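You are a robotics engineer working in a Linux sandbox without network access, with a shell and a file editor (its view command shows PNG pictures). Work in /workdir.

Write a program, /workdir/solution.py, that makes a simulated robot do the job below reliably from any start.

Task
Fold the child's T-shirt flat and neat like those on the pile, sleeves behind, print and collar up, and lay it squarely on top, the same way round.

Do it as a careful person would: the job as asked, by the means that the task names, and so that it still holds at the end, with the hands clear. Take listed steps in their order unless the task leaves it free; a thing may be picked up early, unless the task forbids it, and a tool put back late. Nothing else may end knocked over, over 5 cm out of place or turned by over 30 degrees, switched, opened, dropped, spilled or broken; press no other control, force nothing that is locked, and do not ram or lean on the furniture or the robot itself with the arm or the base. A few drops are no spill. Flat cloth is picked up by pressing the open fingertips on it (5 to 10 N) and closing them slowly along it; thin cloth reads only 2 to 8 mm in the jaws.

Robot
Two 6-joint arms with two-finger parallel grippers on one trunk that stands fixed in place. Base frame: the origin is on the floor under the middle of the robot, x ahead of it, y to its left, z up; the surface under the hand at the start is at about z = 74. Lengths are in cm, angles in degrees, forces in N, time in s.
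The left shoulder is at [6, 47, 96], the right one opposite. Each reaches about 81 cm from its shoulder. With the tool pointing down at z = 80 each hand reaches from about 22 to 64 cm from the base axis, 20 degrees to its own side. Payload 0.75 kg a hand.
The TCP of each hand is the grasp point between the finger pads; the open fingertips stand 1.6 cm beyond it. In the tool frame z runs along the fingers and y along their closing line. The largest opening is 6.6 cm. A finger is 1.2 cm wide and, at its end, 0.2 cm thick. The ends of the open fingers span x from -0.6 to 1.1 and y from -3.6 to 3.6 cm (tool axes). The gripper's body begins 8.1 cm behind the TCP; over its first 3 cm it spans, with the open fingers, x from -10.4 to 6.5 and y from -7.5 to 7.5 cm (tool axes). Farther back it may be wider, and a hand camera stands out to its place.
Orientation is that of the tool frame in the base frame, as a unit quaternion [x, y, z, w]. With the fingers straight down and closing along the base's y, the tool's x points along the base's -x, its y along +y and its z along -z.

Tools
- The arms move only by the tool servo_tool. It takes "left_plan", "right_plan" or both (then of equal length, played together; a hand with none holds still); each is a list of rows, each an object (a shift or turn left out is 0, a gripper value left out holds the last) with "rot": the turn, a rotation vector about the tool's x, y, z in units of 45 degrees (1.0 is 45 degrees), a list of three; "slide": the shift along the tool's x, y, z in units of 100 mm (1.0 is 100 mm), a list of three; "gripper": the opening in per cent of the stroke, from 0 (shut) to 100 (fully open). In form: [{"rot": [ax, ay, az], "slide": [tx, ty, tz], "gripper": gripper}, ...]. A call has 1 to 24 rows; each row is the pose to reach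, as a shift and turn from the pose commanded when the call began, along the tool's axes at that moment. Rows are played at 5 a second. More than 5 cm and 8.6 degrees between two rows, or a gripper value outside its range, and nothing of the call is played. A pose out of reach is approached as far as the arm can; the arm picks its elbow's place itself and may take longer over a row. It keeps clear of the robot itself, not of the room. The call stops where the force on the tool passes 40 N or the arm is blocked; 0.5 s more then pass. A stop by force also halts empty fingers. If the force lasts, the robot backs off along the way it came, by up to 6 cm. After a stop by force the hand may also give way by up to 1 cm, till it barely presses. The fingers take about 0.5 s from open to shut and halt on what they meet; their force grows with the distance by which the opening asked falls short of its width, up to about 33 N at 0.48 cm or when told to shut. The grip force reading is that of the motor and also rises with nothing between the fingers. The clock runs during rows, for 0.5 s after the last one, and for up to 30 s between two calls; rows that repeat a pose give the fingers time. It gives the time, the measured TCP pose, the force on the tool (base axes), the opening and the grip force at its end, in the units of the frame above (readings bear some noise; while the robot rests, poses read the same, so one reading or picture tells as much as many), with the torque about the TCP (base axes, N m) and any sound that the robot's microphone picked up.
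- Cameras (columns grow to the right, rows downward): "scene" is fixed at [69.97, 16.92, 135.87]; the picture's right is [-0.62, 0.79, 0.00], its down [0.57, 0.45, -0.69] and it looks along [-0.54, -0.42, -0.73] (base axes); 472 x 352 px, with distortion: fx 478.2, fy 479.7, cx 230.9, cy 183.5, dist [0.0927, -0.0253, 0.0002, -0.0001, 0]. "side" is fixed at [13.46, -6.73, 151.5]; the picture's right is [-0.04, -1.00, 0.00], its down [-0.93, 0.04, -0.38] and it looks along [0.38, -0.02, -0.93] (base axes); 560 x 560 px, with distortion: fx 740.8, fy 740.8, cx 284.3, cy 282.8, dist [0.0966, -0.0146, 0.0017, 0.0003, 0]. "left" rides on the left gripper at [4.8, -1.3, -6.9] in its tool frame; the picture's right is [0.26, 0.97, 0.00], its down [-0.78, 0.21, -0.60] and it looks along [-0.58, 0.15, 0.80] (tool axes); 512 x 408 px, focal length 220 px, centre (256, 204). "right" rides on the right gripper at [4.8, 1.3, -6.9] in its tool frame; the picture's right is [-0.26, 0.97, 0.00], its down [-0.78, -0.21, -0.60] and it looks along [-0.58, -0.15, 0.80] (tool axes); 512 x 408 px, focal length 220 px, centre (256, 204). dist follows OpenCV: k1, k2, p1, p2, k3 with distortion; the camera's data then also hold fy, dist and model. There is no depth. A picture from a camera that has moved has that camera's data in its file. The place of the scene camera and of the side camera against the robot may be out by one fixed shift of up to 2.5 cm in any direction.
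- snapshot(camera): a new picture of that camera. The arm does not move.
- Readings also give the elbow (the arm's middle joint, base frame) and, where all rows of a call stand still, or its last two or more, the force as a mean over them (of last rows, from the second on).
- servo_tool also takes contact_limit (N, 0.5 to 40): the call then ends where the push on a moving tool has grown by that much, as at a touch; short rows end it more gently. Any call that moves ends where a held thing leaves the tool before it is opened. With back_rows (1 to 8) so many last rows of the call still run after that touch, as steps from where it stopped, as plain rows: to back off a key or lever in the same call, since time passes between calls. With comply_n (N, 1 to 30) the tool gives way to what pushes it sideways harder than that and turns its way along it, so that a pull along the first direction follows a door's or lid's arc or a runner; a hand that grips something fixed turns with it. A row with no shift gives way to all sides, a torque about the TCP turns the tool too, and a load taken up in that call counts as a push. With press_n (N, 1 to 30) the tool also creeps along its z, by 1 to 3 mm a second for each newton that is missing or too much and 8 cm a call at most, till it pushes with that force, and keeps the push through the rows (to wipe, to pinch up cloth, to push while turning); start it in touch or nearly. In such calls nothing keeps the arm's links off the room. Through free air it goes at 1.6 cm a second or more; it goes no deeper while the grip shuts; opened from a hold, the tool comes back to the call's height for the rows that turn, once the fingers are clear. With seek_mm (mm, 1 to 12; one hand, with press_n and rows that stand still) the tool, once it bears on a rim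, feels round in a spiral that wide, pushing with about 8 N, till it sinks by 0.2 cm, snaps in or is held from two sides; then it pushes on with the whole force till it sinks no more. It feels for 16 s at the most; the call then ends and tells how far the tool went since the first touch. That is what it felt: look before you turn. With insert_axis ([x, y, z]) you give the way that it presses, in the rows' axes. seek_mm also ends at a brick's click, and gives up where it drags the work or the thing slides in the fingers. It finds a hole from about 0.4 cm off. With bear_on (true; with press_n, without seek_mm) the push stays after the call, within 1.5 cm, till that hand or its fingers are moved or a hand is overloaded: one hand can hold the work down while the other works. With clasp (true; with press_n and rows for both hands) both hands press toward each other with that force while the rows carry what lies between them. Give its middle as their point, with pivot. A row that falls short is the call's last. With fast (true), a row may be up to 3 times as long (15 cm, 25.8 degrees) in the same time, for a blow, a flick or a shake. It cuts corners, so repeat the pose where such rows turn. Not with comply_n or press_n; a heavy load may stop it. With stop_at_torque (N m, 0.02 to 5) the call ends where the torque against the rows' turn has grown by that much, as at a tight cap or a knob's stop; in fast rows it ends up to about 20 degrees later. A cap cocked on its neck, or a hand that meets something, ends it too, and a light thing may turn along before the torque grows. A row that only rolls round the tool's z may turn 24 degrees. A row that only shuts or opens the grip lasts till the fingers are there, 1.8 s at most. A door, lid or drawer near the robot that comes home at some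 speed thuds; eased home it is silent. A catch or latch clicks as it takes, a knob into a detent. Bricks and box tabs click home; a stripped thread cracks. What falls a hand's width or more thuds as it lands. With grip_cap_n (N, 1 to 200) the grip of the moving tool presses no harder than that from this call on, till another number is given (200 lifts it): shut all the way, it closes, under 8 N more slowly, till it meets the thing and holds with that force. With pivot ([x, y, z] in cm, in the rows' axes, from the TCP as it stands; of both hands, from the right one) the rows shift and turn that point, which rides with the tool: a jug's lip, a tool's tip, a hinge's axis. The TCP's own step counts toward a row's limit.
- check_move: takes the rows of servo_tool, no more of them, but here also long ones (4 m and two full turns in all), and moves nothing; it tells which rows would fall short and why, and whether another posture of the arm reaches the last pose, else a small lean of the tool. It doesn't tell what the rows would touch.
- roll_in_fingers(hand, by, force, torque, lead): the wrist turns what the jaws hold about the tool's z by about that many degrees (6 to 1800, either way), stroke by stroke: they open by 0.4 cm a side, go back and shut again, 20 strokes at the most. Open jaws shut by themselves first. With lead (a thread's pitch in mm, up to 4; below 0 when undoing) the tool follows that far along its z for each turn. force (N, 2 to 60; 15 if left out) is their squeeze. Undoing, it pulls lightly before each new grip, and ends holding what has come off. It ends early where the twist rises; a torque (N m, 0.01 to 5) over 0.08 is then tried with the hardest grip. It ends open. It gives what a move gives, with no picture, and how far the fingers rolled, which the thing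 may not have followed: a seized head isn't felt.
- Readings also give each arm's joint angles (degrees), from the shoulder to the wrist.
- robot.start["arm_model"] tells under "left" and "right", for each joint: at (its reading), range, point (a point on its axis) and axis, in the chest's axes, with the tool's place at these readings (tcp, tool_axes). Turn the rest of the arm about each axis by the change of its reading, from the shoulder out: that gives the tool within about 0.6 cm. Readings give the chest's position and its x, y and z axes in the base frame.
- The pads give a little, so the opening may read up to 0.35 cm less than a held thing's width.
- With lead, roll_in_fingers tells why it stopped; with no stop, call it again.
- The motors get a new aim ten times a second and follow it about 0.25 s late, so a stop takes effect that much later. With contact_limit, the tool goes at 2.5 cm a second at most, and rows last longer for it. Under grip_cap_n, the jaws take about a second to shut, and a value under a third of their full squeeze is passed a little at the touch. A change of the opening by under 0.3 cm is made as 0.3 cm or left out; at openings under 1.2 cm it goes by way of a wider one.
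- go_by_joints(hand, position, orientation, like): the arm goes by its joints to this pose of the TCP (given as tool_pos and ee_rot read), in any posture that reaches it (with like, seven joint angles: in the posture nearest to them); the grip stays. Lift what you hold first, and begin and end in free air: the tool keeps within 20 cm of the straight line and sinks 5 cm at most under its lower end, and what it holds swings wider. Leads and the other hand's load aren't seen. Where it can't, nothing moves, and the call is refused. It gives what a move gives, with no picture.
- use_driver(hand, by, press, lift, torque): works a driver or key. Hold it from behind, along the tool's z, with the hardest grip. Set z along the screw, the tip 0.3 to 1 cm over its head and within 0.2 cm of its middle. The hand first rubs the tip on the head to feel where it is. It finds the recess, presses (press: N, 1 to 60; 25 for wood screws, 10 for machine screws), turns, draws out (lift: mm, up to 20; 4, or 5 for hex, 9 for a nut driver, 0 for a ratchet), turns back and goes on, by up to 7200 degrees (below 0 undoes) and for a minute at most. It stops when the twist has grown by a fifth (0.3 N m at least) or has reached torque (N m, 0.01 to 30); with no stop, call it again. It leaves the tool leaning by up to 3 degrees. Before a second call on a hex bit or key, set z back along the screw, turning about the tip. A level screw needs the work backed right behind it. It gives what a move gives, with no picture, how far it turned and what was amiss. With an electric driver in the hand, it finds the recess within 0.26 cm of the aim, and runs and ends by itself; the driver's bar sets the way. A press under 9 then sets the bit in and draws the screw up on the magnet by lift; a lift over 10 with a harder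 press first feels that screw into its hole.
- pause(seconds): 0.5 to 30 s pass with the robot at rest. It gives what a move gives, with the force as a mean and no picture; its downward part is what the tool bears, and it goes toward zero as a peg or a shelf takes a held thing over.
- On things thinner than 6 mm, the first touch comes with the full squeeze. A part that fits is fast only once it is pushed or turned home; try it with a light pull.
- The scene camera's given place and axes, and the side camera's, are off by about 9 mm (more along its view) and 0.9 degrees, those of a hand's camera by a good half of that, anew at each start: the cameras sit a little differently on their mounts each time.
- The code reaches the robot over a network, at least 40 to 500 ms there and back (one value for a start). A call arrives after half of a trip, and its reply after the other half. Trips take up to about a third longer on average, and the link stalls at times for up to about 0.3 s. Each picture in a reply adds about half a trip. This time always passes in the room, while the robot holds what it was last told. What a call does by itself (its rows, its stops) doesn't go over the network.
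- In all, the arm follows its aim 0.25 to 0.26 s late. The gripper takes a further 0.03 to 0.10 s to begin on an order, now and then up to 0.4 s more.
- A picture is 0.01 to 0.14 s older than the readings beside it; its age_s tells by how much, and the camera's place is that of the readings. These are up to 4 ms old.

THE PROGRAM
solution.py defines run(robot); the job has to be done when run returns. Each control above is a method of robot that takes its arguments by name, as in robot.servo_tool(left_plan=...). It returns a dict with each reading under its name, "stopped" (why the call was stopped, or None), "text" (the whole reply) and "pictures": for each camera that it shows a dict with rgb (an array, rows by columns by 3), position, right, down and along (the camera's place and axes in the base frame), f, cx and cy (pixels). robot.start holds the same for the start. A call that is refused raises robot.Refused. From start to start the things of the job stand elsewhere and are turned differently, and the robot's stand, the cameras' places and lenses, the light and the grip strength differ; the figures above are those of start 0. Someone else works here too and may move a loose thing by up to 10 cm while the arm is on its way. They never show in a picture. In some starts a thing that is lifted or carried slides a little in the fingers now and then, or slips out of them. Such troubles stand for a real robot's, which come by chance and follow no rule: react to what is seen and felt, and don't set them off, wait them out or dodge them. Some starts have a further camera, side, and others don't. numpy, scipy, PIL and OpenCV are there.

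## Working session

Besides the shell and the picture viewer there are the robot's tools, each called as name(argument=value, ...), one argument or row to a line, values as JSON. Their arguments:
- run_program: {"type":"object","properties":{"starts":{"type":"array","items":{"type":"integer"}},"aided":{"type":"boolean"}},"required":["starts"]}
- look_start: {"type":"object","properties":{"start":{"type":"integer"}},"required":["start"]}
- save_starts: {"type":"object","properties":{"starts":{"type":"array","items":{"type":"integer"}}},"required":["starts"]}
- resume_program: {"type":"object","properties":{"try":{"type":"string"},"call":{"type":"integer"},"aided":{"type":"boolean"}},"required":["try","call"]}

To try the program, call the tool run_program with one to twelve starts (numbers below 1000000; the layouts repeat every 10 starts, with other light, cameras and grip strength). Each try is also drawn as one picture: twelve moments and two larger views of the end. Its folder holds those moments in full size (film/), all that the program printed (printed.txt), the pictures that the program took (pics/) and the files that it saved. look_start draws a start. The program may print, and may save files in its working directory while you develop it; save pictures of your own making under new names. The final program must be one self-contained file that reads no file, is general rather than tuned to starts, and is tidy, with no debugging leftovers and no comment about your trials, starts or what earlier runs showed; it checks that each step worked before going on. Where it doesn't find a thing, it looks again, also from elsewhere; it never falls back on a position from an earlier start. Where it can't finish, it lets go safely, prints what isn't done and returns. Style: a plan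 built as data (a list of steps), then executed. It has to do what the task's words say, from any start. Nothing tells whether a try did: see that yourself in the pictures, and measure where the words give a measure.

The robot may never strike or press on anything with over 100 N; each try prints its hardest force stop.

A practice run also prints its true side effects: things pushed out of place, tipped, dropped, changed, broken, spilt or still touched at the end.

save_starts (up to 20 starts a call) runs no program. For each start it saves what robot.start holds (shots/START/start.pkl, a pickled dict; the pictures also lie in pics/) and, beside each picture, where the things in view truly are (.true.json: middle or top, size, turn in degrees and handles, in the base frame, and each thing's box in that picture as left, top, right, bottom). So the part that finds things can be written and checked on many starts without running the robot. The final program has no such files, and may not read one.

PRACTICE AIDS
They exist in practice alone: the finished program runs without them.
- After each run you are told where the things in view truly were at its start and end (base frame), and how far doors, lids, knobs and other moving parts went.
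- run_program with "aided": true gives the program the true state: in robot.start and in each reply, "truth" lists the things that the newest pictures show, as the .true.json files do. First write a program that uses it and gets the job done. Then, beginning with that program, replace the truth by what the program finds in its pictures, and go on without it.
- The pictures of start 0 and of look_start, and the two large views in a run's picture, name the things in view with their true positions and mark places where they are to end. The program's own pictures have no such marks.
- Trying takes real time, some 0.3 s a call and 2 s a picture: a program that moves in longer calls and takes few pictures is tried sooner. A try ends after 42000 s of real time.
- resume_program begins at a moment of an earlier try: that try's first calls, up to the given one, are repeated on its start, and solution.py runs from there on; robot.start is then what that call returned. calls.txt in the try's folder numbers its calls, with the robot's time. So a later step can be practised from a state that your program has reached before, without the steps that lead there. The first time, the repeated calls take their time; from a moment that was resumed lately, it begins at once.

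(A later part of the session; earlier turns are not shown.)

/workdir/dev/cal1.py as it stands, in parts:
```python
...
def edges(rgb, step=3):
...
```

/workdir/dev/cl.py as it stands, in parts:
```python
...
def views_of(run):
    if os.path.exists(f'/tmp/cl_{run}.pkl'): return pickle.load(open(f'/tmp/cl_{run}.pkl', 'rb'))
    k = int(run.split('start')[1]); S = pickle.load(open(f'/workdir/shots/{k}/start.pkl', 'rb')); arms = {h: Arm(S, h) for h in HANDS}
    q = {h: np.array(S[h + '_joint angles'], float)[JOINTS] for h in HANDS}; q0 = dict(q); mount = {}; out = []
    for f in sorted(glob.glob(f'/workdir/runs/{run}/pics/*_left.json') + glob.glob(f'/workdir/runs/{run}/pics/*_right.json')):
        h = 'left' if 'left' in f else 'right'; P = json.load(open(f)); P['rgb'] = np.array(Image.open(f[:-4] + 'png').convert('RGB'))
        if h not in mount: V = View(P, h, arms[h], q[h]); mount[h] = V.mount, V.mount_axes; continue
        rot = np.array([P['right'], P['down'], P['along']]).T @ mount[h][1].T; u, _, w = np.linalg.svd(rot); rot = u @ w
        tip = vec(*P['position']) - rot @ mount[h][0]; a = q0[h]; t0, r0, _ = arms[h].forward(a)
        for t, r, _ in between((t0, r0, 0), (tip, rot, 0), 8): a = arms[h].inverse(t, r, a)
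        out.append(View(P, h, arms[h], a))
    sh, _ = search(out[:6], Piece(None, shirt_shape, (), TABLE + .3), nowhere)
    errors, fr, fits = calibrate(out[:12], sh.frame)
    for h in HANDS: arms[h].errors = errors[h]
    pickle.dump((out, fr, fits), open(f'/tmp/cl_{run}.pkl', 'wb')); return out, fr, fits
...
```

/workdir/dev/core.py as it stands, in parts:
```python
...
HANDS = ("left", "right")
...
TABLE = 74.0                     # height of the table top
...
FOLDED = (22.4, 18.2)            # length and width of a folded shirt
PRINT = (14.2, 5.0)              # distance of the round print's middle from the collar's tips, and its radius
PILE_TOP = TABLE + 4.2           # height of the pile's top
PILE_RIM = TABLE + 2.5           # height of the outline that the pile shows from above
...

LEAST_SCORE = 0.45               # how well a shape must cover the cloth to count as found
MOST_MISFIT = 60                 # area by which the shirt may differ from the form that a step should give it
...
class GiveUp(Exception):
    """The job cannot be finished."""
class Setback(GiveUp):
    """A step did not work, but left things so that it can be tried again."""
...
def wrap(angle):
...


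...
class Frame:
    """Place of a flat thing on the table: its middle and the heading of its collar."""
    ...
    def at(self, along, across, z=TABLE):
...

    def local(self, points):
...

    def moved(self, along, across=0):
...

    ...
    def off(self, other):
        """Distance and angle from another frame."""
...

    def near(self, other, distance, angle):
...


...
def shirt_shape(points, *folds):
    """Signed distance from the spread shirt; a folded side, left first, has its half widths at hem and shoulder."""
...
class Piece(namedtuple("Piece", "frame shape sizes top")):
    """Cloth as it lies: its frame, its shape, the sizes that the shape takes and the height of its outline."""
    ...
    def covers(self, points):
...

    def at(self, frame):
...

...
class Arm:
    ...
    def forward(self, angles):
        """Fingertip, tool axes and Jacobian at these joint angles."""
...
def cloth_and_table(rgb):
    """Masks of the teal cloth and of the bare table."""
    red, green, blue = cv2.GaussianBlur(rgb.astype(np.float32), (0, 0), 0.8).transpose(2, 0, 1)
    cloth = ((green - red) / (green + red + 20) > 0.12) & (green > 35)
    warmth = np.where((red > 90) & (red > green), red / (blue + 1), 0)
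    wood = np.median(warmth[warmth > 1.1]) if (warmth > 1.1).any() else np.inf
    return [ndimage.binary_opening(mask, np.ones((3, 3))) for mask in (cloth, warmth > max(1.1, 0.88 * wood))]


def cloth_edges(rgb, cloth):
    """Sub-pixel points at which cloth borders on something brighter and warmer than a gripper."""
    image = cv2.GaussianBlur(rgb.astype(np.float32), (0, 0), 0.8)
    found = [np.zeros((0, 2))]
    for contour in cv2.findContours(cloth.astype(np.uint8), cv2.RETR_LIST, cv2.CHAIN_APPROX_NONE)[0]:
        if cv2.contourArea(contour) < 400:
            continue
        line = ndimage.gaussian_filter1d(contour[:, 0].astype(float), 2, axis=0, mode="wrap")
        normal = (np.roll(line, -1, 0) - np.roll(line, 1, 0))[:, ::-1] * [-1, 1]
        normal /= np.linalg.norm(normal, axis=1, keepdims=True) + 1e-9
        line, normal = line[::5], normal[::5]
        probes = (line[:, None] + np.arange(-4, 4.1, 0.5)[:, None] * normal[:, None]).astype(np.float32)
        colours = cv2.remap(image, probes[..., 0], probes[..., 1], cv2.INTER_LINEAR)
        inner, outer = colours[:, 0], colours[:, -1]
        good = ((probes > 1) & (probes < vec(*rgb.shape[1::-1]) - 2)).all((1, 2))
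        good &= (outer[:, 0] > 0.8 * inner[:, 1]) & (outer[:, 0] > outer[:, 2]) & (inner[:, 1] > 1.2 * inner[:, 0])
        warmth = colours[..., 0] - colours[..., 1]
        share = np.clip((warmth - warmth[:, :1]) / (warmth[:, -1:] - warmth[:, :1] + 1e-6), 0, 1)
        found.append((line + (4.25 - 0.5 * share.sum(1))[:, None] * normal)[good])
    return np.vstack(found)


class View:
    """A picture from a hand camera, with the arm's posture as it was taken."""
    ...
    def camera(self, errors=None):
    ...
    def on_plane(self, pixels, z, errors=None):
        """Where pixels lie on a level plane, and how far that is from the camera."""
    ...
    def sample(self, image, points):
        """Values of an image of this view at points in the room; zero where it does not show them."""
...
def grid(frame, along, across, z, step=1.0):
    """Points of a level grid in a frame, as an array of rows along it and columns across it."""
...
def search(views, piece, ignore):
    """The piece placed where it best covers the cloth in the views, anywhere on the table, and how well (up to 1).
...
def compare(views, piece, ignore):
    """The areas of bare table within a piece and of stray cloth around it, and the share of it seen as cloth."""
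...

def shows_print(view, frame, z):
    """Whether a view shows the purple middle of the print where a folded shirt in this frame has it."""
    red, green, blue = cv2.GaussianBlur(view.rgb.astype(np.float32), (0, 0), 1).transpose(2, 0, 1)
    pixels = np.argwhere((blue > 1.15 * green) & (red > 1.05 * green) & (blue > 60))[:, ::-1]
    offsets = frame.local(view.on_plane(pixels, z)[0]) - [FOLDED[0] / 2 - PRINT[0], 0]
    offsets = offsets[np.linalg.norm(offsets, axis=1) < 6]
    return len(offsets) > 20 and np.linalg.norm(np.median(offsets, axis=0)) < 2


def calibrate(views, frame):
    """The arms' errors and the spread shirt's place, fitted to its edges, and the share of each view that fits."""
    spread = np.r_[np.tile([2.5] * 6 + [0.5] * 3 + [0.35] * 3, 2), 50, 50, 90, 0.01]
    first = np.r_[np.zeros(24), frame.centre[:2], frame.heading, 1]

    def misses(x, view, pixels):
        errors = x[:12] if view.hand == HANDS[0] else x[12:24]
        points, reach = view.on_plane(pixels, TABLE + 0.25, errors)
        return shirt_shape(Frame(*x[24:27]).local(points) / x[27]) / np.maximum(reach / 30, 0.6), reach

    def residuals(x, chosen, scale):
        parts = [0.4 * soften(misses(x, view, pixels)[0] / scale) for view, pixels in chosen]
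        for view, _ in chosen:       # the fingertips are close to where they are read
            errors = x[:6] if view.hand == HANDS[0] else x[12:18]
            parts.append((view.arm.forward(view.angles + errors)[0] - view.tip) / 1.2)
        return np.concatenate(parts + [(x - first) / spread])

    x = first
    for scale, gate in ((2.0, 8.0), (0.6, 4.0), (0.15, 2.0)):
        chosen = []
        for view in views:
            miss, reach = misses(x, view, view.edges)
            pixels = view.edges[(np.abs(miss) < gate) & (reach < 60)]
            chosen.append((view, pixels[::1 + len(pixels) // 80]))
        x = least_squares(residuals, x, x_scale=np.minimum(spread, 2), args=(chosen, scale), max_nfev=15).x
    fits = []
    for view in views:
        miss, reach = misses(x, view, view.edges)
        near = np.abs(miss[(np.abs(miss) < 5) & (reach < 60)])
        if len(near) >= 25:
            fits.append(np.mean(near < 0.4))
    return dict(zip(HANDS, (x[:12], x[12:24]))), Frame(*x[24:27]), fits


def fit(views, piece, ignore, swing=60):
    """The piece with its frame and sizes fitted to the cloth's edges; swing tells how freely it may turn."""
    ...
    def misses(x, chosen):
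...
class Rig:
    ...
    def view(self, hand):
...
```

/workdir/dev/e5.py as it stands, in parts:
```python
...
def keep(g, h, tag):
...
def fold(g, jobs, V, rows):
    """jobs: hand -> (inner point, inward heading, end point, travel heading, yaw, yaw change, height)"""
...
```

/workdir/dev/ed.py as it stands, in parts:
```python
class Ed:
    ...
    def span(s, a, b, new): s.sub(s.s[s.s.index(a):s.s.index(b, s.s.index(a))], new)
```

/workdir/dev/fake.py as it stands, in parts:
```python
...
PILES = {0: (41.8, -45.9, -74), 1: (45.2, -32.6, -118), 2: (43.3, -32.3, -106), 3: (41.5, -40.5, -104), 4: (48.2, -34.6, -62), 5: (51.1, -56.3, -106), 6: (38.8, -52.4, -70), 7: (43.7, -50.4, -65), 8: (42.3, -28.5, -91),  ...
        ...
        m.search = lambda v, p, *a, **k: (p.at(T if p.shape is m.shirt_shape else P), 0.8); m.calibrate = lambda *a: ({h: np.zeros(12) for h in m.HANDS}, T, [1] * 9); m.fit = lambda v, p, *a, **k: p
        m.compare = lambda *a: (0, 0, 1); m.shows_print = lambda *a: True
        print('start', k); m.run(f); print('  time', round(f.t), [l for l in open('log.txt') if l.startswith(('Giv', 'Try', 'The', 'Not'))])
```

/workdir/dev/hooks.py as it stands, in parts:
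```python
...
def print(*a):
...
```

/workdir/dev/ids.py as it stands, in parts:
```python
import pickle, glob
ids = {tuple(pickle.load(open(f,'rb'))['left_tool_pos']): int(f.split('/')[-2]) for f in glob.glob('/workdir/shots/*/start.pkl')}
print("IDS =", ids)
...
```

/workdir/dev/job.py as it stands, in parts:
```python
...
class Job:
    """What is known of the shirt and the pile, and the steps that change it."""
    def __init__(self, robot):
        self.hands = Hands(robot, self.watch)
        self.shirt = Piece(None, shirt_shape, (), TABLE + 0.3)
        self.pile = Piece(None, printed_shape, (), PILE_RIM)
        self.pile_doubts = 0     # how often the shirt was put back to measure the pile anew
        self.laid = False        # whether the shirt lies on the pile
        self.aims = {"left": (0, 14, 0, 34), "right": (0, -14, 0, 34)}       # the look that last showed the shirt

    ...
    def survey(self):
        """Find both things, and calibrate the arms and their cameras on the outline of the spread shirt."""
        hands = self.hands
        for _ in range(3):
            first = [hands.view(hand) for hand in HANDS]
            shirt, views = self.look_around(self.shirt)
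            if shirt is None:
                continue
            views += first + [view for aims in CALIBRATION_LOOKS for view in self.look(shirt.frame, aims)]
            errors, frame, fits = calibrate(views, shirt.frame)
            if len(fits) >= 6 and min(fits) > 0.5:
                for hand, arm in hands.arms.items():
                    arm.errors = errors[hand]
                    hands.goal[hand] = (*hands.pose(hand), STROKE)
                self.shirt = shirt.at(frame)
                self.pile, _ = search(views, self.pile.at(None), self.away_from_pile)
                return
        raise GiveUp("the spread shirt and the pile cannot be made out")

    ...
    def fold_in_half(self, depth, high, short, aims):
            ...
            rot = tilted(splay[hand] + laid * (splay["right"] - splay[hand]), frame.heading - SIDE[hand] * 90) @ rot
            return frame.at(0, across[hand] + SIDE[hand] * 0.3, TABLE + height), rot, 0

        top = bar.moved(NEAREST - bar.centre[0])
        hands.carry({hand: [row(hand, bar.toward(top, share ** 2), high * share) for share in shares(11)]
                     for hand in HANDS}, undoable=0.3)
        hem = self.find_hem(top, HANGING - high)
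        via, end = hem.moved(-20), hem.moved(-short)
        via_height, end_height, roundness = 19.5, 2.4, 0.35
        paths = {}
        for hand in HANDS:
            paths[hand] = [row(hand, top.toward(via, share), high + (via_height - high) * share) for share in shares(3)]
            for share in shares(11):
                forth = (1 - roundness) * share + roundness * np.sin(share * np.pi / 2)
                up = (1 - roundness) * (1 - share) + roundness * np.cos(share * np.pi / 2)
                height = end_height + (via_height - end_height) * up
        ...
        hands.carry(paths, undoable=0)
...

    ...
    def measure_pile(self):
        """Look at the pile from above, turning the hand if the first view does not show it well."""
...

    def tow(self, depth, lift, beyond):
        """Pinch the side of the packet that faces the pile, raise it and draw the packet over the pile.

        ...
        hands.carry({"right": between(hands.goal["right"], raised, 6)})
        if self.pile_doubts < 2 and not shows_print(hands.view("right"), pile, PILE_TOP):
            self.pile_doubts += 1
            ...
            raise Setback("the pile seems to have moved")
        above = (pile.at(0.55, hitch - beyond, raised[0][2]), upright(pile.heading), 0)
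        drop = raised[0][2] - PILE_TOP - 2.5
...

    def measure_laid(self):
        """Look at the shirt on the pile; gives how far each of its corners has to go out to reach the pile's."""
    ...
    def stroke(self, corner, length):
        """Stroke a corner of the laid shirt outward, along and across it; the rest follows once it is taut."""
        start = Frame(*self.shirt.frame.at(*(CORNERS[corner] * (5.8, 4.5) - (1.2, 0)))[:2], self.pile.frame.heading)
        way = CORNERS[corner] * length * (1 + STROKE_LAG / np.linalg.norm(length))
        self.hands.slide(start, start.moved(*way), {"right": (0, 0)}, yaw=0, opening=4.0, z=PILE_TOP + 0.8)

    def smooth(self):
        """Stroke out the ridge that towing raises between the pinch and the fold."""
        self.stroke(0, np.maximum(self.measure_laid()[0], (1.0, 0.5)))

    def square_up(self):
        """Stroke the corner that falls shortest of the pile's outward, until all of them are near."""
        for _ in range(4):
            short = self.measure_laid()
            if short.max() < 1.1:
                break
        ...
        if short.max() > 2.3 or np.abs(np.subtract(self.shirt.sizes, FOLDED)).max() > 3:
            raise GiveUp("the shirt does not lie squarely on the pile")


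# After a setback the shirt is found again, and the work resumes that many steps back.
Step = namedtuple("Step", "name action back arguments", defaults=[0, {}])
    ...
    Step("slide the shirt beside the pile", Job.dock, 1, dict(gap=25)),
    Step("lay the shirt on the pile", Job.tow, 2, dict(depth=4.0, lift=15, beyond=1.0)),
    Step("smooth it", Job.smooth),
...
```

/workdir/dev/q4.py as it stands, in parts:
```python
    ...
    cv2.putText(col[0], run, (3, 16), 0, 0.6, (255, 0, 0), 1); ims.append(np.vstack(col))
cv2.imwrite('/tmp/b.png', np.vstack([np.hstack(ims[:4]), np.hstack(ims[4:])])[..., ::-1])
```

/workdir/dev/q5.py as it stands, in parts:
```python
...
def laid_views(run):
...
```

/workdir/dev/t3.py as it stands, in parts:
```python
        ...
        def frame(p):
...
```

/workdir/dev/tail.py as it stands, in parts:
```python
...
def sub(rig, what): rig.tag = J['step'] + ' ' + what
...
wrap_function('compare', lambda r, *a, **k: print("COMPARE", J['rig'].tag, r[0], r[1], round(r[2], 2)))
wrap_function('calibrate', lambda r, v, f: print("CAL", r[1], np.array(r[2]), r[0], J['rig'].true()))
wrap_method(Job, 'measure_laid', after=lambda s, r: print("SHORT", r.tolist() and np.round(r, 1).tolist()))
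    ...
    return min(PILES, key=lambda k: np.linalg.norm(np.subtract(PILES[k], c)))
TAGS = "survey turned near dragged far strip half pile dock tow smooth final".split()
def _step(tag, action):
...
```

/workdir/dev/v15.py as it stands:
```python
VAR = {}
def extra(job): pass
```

save_starts(
  starts=[240,241,242,243,244,245,246,247,248,249,251,261,271,281,291,301,311,321,331,341],
)

```text
shots/240: start.pkl, pics/000_scene.true.json, pics/000_right.true.json, pics/000_left.true.json, pics/000_side.true.json
shots/241: start.pkl, pics/000_scene.true.json, pics/000_right.true.json, pics/000_left.true.json, pics/000_side.true.json
shots/242: start.pkl, pics/000_scene.true.json, pics/000_right.true.json, pics/000_left.true.json, pics/000_side.true.json
shots/243: start.pkl, pics/000_scene.true.json, pics/000_right.true.json, pics/000_left.true.json, pics/000_side.true.json
shots/244: start.pkl, pics/000_scene.true.json, pics/000_right.true.json, pics/000_left.true.json, pics/000_side.true.json
shots/245: start.pkl, pics/000_scene.true.json, pics/000_right.true.json, pics/000_left.true.json, pics/000_side.true.json
shots/246: start.pkl, pics/000_scene.true.json, pics/000_right.true.json, pics/000_left.true.json, pics/000_side.true.json
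shots/247: start.pkl, pics/000_scene.true.json, pics/000_right.true.json, pics/000_left.true.json, pics/000_side.true.json
shots/248: start.pkl, pics/000_scene.true.json, pics/000_right.true.json, pics/000_left.true.json, pics/000_side.true.json
shots/249: start.pkl, pics/000_scene.true.json, pics/000_right.true.json, pics/000_left.true.json, pics/000_side.true.json
shots/251: start.pkl, pics/000_scene.true.json, pics/000_right.true.json, pics/000_left.true.json, pics/000_side.true.json
shots/261: start.pkl, pics/000_scene.true.json, pics/000_right.true.json, pics/000_left.true.json, pics/000_side.true.json
shots/271: start.pkl, pics/000_scene.true.json, pics/000_right.true.json, pics/000_left.true.json, pics/000_side.true.json
shots/281: start.pkl, pics/000_scene.true.json, pics/000_right.true.json, pics/000_left.true.json, pics/000_side.true.json
shots/291: start.pkl, pics/000_scene.true.json, pics/000_right.true.json, pics/000_left.true.json, pics/000_side.true.json
shots/301: start.pkl, pics/000_scene.true.json, pics/000_right.true.json, pics/000_left.true.json, pics/000_side.true.json
shots/311: start.pkl, pics/000_scene.true.json, pics/000_right.true.json, pics/000_left.true.json, pics/000_side.true.json
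shots/321: start.pkl, pics/000_scene.true.json, pics/000_right.true.json, pics/000_left.true.json, pics/000_side.true.json
shots/331: start.pkl, pics/000_scene.true.json, pics/000_right.true.json, pics/000_left.true.json, pics/000_side.true.json
shots/341: start.pkl, pics/000_scene.true.json, pics/000_right.true.json, pics/000_left.true.json, pics/000_side.true.json
```

```bash
cd /workdir/dev && cat > q6.py <<'E'
from q5 import *
np.set_printoptions(precision=2, suppress=True, linewidth=220, sign=' ', floatmode='fixed')
def squash(view, frame, z):
    points = grid(frame.moved(FOLDED[0] / 2 - PRINT[0]), (-7, 7), (-7, 7), z, 0.1)
    labels, _ = ndimage.label(view.sample(view.cloth, points) < 0.5)
    cells = np.argwhere(labels == labels[70, 70]) * 0.1
    return np.std(cells @ [1, 1]) / np.std(cells @ [1, -1]), np.std(cells[:, 0]) / np.std(cells[:, 1]), len(cells) / 100
for run in sorted(os.listdir('../runs')):
    if run[:3] not in ('014', '015', '019') or run.endswith('131'): continue
    pl, vs = laid_views(run); out = []
    for V in vs[:5]:
        f = fit([V], Piece(pl, printed_shape, FOLDED, 79.4), nowhere).frame; out.append(squash(V, f, 79.4))
    out = np.array(out); print(run, 'diag', out[:, 0], 'along', out[:, 1], 'area', out[:, 2].round())
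E
python3 q6.py; python3 - <<'E'
import glob, cv2, numpy as np, os
from core import *
R = []
for d in glob.glob('/workdir/shots/*'):
    for h in ('left', 'right'):
        im = cv2.imread(f'{d}/pics/000_{h}.png')[..., ::-1]; c, t = cloth_and_table(im)
        R.append((int(os.path.basename(d)), h, (im.min(2) > 245).mean(), np.median(im[c], 0) if c.any() else np.zeros(3), np.median(im[t], 0) if t.any() else np.zeros(3), c.mean()))
print(len(R)); R.sort(key=lambda r: r[3][1])
for r in R[:8] + R[-10:]: print(r[0], r[1], round(r[2], 2), r[3], r[4], round(r[5], 2))
ims = [cv2.putText(cv2.resize(cv2.imread(f'/workdir/shots/{r[0]}/pics/000_{r[1]}.png'), (256, 204)), f'{r[0]} {r[1]}', (3, 16), 0, 0.6, (0, 0, 255), 1) for r in R[:6] + R[-12:]]
cv2.imwrite('/tmp/b.png', np.vstack([np.hstack(ims[i:i + 6]) for i in range(0, 18, 6)]))
E
```

```text
014_start50 diag [ 0.97  1.02] along [ 0.93  1.00] area [ 69.00  68.00]
014_start52 diag [ 0.91  1.00  0.99  1.01] along [ 0.98  1.01  1.01  1.03] area [ 71.00  73.00  73.00  73.00]
014_start54 diag [ 0.94  1.01] along [ 1.02  1.07] area [ 72.00  72.00]
014_start56 diag [ 0.90  0.95] along [ 0.98  1.02] area [ 72.00  73.00]
014_start57 diag [ 0.88  0.95  0.98] along [ 1.00  1.04  1.05] area [ 70.00  72.00  73.00]
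014_start58 diag [ 0.87  0.86  0.85  0.86  0.86] along [ 0.98  0.98  0.97  0.98  0.97] area [ 67.00  67.00  67.00  68.00  67.00]
014_start59 diag [ 0.80  0.79  0.93  0.96] along [ 0.94  0.95  1.03  1.00] area [ 63.00  63.00  69.00  72.00]
014_start62 diag [ 0.91  1.00] along [ 1.00  1.04] area [ 72.00  76.00]
014_start63 diag [ 0.85  0.84  0.96] along [ 0.99  0.99  1.02] area [ 69.00  70.00  77.00]
014_start65 diag [ 0.78  0.93  0.93  0.95] along [ 0.98  1.03  1.02  1.00] area [ 65.00  72.00  72.00  73.00]
014_start68 diag [ 0.80  0.89  0.89  0.93] along [ 1.02  1.06  1.05  1.06] area [ 69.00  73.00  73.00  74.00]
014_start71 diag [ 0.92  1.01] along [ 1.02  1.07] area [ 71.00  72.00]
015_start100 diag [ 0.91  0.96] along [ 1.00  1.05] area [ 69.00  71.00]
015_start101 diag [ 0.89  0.97] along [ 1.00  1.05] area [ 70.00  74.00]
015_start102 diag [ 0.87  0.96] along [ 0.95  1.03] area [ 66.00  70.00]
015_start103 diag [ 0.87  0.97] along [ 0.99  1.04] area [ 70.00  74.00]
015_start104 diag [ 0.96  1.02] along [ 0.98  0.99] area [ 75.00  76.00]
015_start105 diag [ 0.91  1.00] along [ 0.99  0.99] area [ 72.00  74.00]
015_start106 diag [ 0.89  0.96] along [ 1.01  1.02] area [ 71.00  74.00]
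015_start107 diag [ 0.79  0.91] along [ 1.00  1.04] area [ 63.00  69.00]
015_start108 diag [ 0.88  0.96] along [ 1.02  1.04] area [ 67.00  70.00]
015_start109 diag [ 0.84  0.92] along [ 1.00  1.02] area [ 67.00  71.00]
015_start112 diag [ 0.90  0.98] along [ 0.99  1.01] area [ 70.00  73.00]
015_start115 diag [ 0.83  0.96  0.99] along [ 0.99  1.01  1.01] area [ 67.00  71.00  71.00]
019_start120 diag [ 0.85  0.92  0.97] along [ 0.95  1.03  1.03] area [ 65.00  67.00  69.00]
019_start121 diag [ 0.90  0.96] along [ 1.03  1.02] area [ 71.00  73.00]
019_start122 diag [ 0.82  0.95  0.98] along [ 1.01  1.04  1.06] area [ 66.00  73.00  74.00]
019_start125 diag [ 0.88  0.96] along [ 0.99  1.04] area [ 70.00  74.00]
019_start128 diag [ 0.89  0.97  1.00] along [ 0.99  1.05  1.05] area [ 69.00  70.00  71.00]
019_start129 diag [ 0.87  0.90] along [ 0.97  1.02] area [ 66.00  69.00]
019_start132 diag [ 0.85  0.93  1.01] along [ 0.98  1.03  1.05] area [ 68.00  71.00  71.00]
019_start138 diag [ 0.80  0.93] along [ 0.97  1.02] area [ 64.00  71.00]
019_start141 diag [ 0.90  0.98  1.01] along [ 1.02  1.03  1.03] area [ 72.00  73.00  72.00]
019_start142 diag [ 0.84  0.95] along [ 1.01  1.03] area [ 70.00  74.00]
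019_start148 diag [ 0.82  0.88] along [ 1.02  1.05] area [ 65.00  69.00]
208
15 right 0.0 [ 51. 110. 107.] [174. 148. 117.] 0.22
122 left 0.0 [ 60. 115. 100.] [194. 152. 106.] 0.19
228 left 0.0 [ 53. 116. 110.] [184. 162. 123.] 0.25
208 left 0.0 [ 57. 119. 107.] [189. 159. 114.] 0.24
112 right 0.0 [ 58. 121. 111.] [182. 152. 111.] 0.21
201 left 0.0 [ 59. 121. 113.] [192. 159. 119.] 0.19
6 left 0.0 [ 58. 122. 115.] [183. 154. 114.] 0.19
207 right 0.0 [ 57. 123. 118.] [182. 156. 119.] 0.22
245 left 0.09 [ 85. 176. 170.] [241. 210. 165.] 0.19
291 right 0.08 [ 88. 176. 166.] [244. 203. 151.] 0.2
226 left 0.08 [ 92. 177. 154.] [255. 223. 158.] 0.25
234 left 0.1 [ 96. 181. 162.] [255. 230. 170.] 0.27
105 left 0.12 [ 90. 185. 170.] [251. 218. 159.] 0.19
17 right 0.02 [ 91. 189. 174.] [252. 223. 165.] 0.22
238 right 0.13 [ 94. 191. 176.] [254. 225. 166.] 0.26
244 left 0.19 [101. 201. 193.] [255. 247. 191.] 0.23
248 left 0.18 [113. 210. 190.] [249. 225. 179.] 0.17
131 right 0.28 [125. 250. 240.] [226. 200. 164.] 0.2
```

View /tmp/b.png

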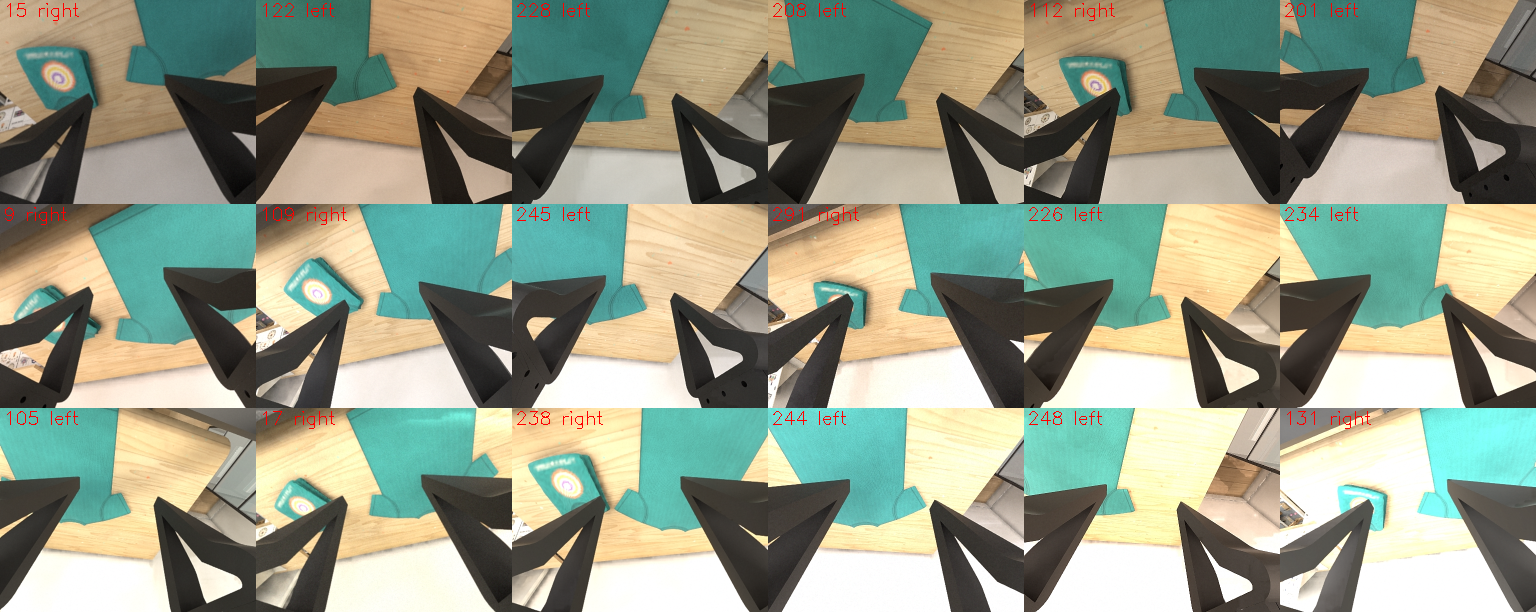

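```bash
cd /workdir/dev && cp core.py core_019.py && cp job.py job_019.py && python3 - <<'E'
from ed import Ed
e = Ed('core.py')
e.sub('''LEAST_SCORE = 0.45 ''', '''GLARE = 250                      # red value from which a pixel is too bright to tell its colour; cloth stays darker
LEAST_ROUNDNESS = 0.94           # how round the print looks on a smooth shirt
LEAST_SCORE = 0.45 ''')
e.sub('''    return [ndimage.binary_opening(mask, np.ones((3, 3))) for mask in (cloth, warmth > max(1.1, 0.88 * wood))]
''', '''    table = (warmth > max(1.1, 0.88 * wood)) | (red > GLARE)
    return [ndimage.binary_opening(mask, np.ones((3, 3))) for mask in (cloth, table)]
''')
e.sub('''        good &= (outer[:, 0] > 0.8 * inner[:, 1]) & (outer[:, 0] > outer[:, 2]) & (inner[:, 1] > 1.2 * inner[:, 0])
''', '''        good &= (outer[:, 0] > 0.8 * inner[:, 1]) & (outer[:, 0] > np.minimum(outer[:, 2], GLARE))
        good &= inner[:, 1] > 1.2 * inner[:, 0]
''')
e.span('def shows_print(', 'def calibrate(', '''def roundness(view, packet):
    """The ratio of the print's diagonals on a folded shirt: less than 1 where a ridge runs from right to left fold."""
    points = grid(packet.frame.moved(FOLDED[0] / 2 - PRINT[0]), (-7, 7), (-7, 7), packet.top, 0.1)
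    patches, _ = ndimage.label(view.sample(view.cloth, points) < 0.5)
    cells = np.argwhere(patches == patches[70, 70])
    return np.std(cells @ [1, 1]) / (np.std(cells @ [1, -1]) + 1e-9)


'''.replace('less than 1 where a ridge runs from right to left fold', 'a ridge across its first corner makes it less than 1'))
e = Ed('job.py')
e.sub('''        self.pile_doubts = 0     # how often the shirt was put back to measure the pile anew
''', '')
e.span('        if self.pile_doubts < 2', '        above = (pile.at(', '')
e.sub('''    def tow(self, depth''', '''    def check_pile(self):
        before = self.pile.frame
        self.measure_pile()
        if not self.pile.frame.near(before, 2, 8):
            raise Setback("the pile has moved")

    def tow(self, depth''')
e.sub('''    Step("lay the shirt on the pile"''', '''    Step("check the pile's place", Job.check_pile, 1),
    Step("lay the shirt on the pile"''')
e.span('    def smooth(self):', '    def square_up(', '''    def smooth(self):
        """Stroke out the ridge that towing raises between the pinch and the fold, until the print looks round."""
        for strokes in range(3):
            short = self.measure_laid()
            if strokes and roundness(self.hands.view("right"), self.shirt) > LEAST_ROUNDNESS:
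                return
            self.stroke(0, np.maximum(short[0], (1.0, 0.5)))

''')
e.sub('''            raise GiveUp("the shirt does not lie squarely on the pile")
''', '''            raise GiveUp("the shirt does not lie squarely on the pile")
        if roundness(self.hands.view("right"), self.shirt) < LEAST_ROUNDNESS - 0.04:
            raise GiveUp("a ridge is left in the shirt")
''')
e.sub('''CORNERS[corner] * (5.8, 4.5) - (1.2, 0)))[:2], self.pile.frame.heading)''', '''CORNERS[corner] * (5.9, 5.1) - (1.2, 0)))[:2], self.pile.frame.heading)''')
e.sub('''yaw=0, opening=4.0, z=PILE_TOP + 0.8)''', '''yaw=0, opening=3.4, z=PILE_TOP + 0.8)''')
e.sub('''via_height, end_height, roundness = 19.5, 2.4, 0.35''', '''via_height, end_height, bow = 19.5, 2.4, 0.35''')
e.sub('''forth = (1 - roundness) * share + roundness * np.sin''', '''forth = (1 - bow) * share + bow * np.sin''')
e.sub('''up = (1 - roundness) * (1 - share) + roundness * np.cos''', '''up = (1 - bow) * (1 - share) + bow * np.cos''')
e = Ed('tail.py'); e.sub('pile dock tow smooth', 'pile dock check tow smooth')
e = Ed('fake.py'); e.sub('m.shows_print = lambda *a: True', 'm.roundness = lambda *a: 0.93')
E
awk 'length > 120 {print FILENAME": "FNR": "length}' core.py job.py; sh mk.sh v15.py; python3 fake.py 0 1 2 3 4 5 6 7 8 9 | grep -v ^start | sort | uniq -c; cp clean_019.py ../solution.py
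cat > q7.py <<'E'
"""old and new perception on the overexposed start, and on brightened pictures of other starts"""
from q5 import *
import core_019 as old
np.set_printoptions(precision=1, suppress=True, linewidth=220, sign=' ', floatmode='fixed')
def redo(V, gain, mod):
    W = View.__new__(View); W.__dict__.update(V.__dict__); W.rgb = np.clip(V.rgb * gain, 0, 255).astype(np.uint8)
    W.cloth, W.table = mod.cloth_and_table(W.rgb); W.edges = mod.cloth_edges(W.rgb, W.cloth); return W
import core as new
for run, gain in (('019_start131', 1.0), ('019_start131', 1.2), ('019_start141', 1.0), ('019_start141', 1.5), ('019_start122', 1.0), ('019_start122', 2.0), ('019_start122', 0.6)):
    vs, fr, _ = views_of(run); x, y, yaw = PILES[int(run[-1])]; pl = Frame(x, y, yaw + 90); k = [i for i, v in enumerate(vs) if v.hand == 'left'][22 if '131' in run else -1]
    for name, mod in (('old', old), ('new', new)):
        ws = [redo(V, gain if V.hand == 'right' or '131' not in run else 1, mod) for V in vs[:12]]
        sh, s1 = search(ws[2:6], Piece(None, shirt_shape, (), TABLE + .3), nowhere); p0, s0 = search(ws[2:6], Piece(None, printed_shape, (), PILE_RIM), nowhere)
        _, f2, fits = calibrate(ws, sh.frame)
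        P = redo([v for v in vs[30:] if v.hand == 'right' and v.camera()[0][2] > 106 and np.linalg.norm(pl.local(v.camera()[0])) < 11][0], gain, mod)
        ign = lambda p: np.linalg.norm(pl.local(p), axis=1) > 19
        g, s2 = search([P], Piece(None, printed_shape, (), PILE_RIM), ign); f = fit([P], g, ign)
        print(run[9:], gain, name, 'scores', np.round([s1, s0, s2], 2).tolist(), 'edges', sum(len(w.edges) for w in ws if w.hand == 'right'), 'cal', len(fits), round(min(fits), 2), 'shirt off', np.array(f2.off(fr)), 'pile', np.r_[pl.local(f.frame.centre), wrap(f.frame.heading - pl.heading)], np.array(compare([P], f, ign)))
E
python3 q7.py
```

```text
      1   time 202 ['The shirt lies folded on the pile.\n']
      3   time 203 ['The shirt lies folded on the pile.\n']
      2   time 204 ['The shirt lies folded on the pile.\n']
      1   time 205 ['The shirt lies folded on the pile.\n']
      3   time 206 ['The shirt lies folded on the pile.\n']
131 1.0 old scores [0.8500000238418579, 0.5, 0.47999998927116394] edges 731 cal 11 0.97 shirt off [ 0.0  0.0] pile [-0.4  0.3 -0.6] [ 2.0  0.0  0.9]
131 1.0 new scores [0.8500000238418579, 0.8899999856948853, 0.800000011920929] edges 789 cal 11 0.96 shirt off [ 0.0  0.0] pile [-0.4  0.3 -0.5] [ 2.0  0.0  0.9]
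131 1.2 old scores [0.8500000238418579, 0.36000001430511475, 0.3199999928474426] edges 453 cal 11 0.99 shirt off [ 0.0  0.1] pile [-0.4  0.3 -0.9] [ 2.0  0.0  0.8]
131 1.2 new scores [0.8500000238418579, 0.8700000047683716, 0.7900000214576721] edges 838 cal 11 0.96 shirt off [ 0.0  0.0] pile [-0.3  0.3 -0.6] [ 7.0  0.0  0.8]
141 1.0 old scores [0.8399999737739563, 0.8199999928474426, 0.6899999976158142] edges 763 cal 11 0.97 shirt off [ 0.0  0.0] pile [-0.3  0.4 -0.3] [ 4.0  0.0  0.8]
141 1.0 new scores [0.8399999737739563, 0.8799999952316284, 0.7799999713897705] edges 763 cal 11 0.97 shirt off [ 0.0  0.0] pile [-0.3  0.4 -0.3] [ 4.0  0.0  0.8]
141 1.5 old scores [0.6800000071525574, 0.3700000047683716, 0.3199999928474426] edges 728 cal 11 0.97 shirt off [ 0.0  0.0] pile [-0.3  0.4 -0.7] [ 0.0  0.0  0.8]
141 1.5 new scores [0.8399999737739563, 0.8700000047683716, 0.7699999809265137] edges 835 cal 11 0.97 shirt off [ 0.0  0.0] pile [-0.3  0.4 -0.6] [ 4.0  0.0  0.8]
122 1.0 old scores [0.8299999833106995, 0.8299999833106995, 0.7200000286102295] edges 883 cal 10 0.96 shirt off [ 0.0  0.0] pile [-0.2  0.3 -0.1] [ 3.0  0.0  0.8]
122 1.0 new scores [0.8299999833106995, 0.8299999833106995, 0.7200000286102295] edges 883 cal 10 0.96 shirt off [ 0.0  0.0] pile [-0.2  0.3 -0.1] [ 3.0  0.0  0.8]
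122 2.0 old scores [0.5600000023841858, 0.4699999988079071, 0.36000001430511475] edges 817 cal 10 0.95 shirt off [ 0.1  0.1] pile [-0.2  0.3 -0.5] [ 1.0  0.0  0.8]
122 2.0 new scores [0.7699999809265137, 0.8299999833106995, 0.75] edges 915 cal 10 0.95 shirt off [ 0.1  0.1] pile [-0.2  0.3 -0.5] [ 4.0  0.0  0.8]
122 0.6 old scores [0.8299999833106995, 0.8199999928474426, 0.699999988079071] edges 844 cal 10 0.96 shirt off [ 0.0  0.0] pile [-0.2  0.3 -0.1] [ 0.0  0.0  0.9]
122 0.6 new scores [0.8299999833106995, 0.8199999928474426, 0.699999988079071] edges 844 cal 10 0.96 shirt off [ 0.0  0.0] pile [-0.2  0.3 -0.1] [ 0.0  0.0  0.9]
```

```bash
cd /workdir/dev && python3 - <<'E'
from cl import *
np.set_printoptions(precision=2, suppress=True, linewidth=220, floatmode='fixed')
for run in sorted(os.listdir('../runs')):
    if run[:3] in ('015', '019'):
        vs, fr, fits = views_of(run)
        if min(fits) < 0.93:
            x, y, yaw = PILES[int(run[-1])]; P = Piece(Frame(x, y, yaw + 90), printed_shape, (), PILE_RIM); out = []
            for V in vs[:12]:
                p, r = V.on_plane(V.edges, TABLE + .25); m = shirt_shape(fr.local(p)) / np.maximum(r / 30, .6); sel = (np.abs(m) < 5) & (r < 60); bad = sel & (np.abs(m) >= .4)
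                out.append((int(sel.sum()), int(bad.sum()), int((bad & P.covers(p)).sum())))
            print(run, [o for o in out if o[1] > 3])
E
grep -h "^CAL" ../runs/01[1-4]_*/log.txt | sed -E 's/^[^[]*\[([^]]*)\].*/\1/' | python3 -c "
import sys
print(sorted(min(map(float, l.split())) for l in sys.stdin)[:14])"
```

```text
015_start108 [(90, 11, 11), (133, 17, 17), (48, 16, 16), (93, 12, 12), (155, 5, 0)]
015_start109 [(110, 6, 6), (64, 6, 6)]
019_start128 [(134, 10, 9), (126, 11, 11), (49, 15, 15), (90, 14, 14), (147, 5, 0)]
019_start129 [(90, 5, 5), (65, 6, 6), (80, 19, 0)]
019_start138 [(92, 11, 11), (136, 20, 20), (55, 15, 15), (93, 12, 12)]
019_start148 [(89, 10, 10), (119, 10, 10), (55, 15, 15), (93, 13, 13)]
[0.07, 0.11, 0.68, 0.68, 0.7, 0.74, 0.75, 0.83, 0.88, 0.88, 0.89, 0.89, 0.92, 0.92]
```

```bash
cd /workdir/dev && python3 - <<'E'
from ed import Ed
e = Ed('core.py')
e.sub('def calibrate(views, frame):', 'def calibrate(views, frame, ignore):')
e.sub('''        return shirt_shape(Frame(*x[24:27]).local(points) / x[27]) / np.maximum(reach / 30, 0.6), reach

''', '''        return shirt_shape(Frame(*x[24:27]).local(points) / x[27]) / np.maximum(reach / 30, 0.6), points, reach

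    def near_outline(x, view, gate):
        miss, points, reach = misses(x, view, view.edges)
        return view.edges[(np.abs(miss) < gate) & (reach < 60) & ~ignore(points)]

''')
e.span('''        chosen = []
        for view in views:
            miss, reach = misses(x, view, view.edges)
            pixels''', '''    return dict(zip(HANDS''', '''        chosen = [(view, near_outline(x, view, gate)) for view in views]
        chosen = [(view, pixels[::1 + len(pixels) // 80]) for view, pixels in chosen]
        x = least_squares(residuals, x, x_scale=np.minimum(spread, 2), args=(chosen, scale), max_nfev=15).x
    counts = [(len(near_outline(x, view, 0.4)), len(near_outline(x, view, 5))) for view in views]
    fits = [close / near for close, near in counts if near >= 25]
''')
Ed('job.py').sub('calibrate(views, shirt.frame)', 'calibrate(views, shirt.frame, self.pile.covers)')
Ed('tail.py').sub("lambda r, v, f: print(\"CAL\"", "lambda r, *a: print(\"CAL\"")
Ed('cl.py').sub("calibrate(out[:12], sh.frame)", "calibrate(out[:12], sh.frame, search(out[2:6], Piece(None, printed_shape, (), PILE_RIM), nowhere)[0].covers)")
E
python3 - <<'E'
import sys; sys.path.insert(0, '/workdir/dev')
from cl import *
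for run in '015_start108 019_start128 019_start129 019_start138 019_start131 015_start105 015_start100'.split():
    vs, fr, fits = views_of(run); arms = {v.hand: v.arm for v in vs}; keep = {h: a.errors for h, a in arms.items()}
    for a in arms.values(): a.errors = np.zeros(12)
    P, _ = search(vs[2:6], Piece(None, printed_shape, (), PILE_RIM), nowhere); sh, _ = search(vs[2:6], Piece(None, shirt_shape, (), TABLE + .3), P.covers)
    err, f2, fits2 = calibrate(vs[:12], sh.frame, P.covers)
    d = max(np.linalg.norm(v.arm.forward(v.angles + err[v.hand][:6])[0] - v.arm.forward(v.angles + keep[v.hand][:6])[0]) for v in vs)
    print(run, round(min(fits), 2), '->', round(min(fits2), 2), len(fits2), np.round(f2.off(fr), 2), 'tip change', round(d, 2))
E
awk 'length > 120 {print FILENAME": "FNR": "length}' core.py job.py; sh mk.sh v15.py; python3 fake.py 0 8; cat core.py job.py > ../solution.py; cp ../solution.py clean_020.py; diff clean_019.py clean_020.py | grep -c '^[<>]'
```

```text
015_start108 0.68 -> 0.96 11 [0.01 0.01] tip change 0.03
019_start128 0.69 -> 0.96 11 [0. 0.] tip change 0.01
019_start129 0.76 -> 0.76 11 [0. 0.] tip change 0.0
019_start138 0.73 -> 0.98 11 [0.01 0.01] tip change 0.02
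019_start131 0.97 -> 0.97 11 [0. 0.] tip change 0.0
015_start105 0.95 -> 0.95 12 [0. 0.] tip change 0.0
015_start100 0.97 -> 0.97 11 [0. 0.] tip change 0.0
start 0
  time 203 ['The shirt lies folded on the pile.\n']
start 8
  time 204 ['The shirt lies folded on the pile.\n']
78
```

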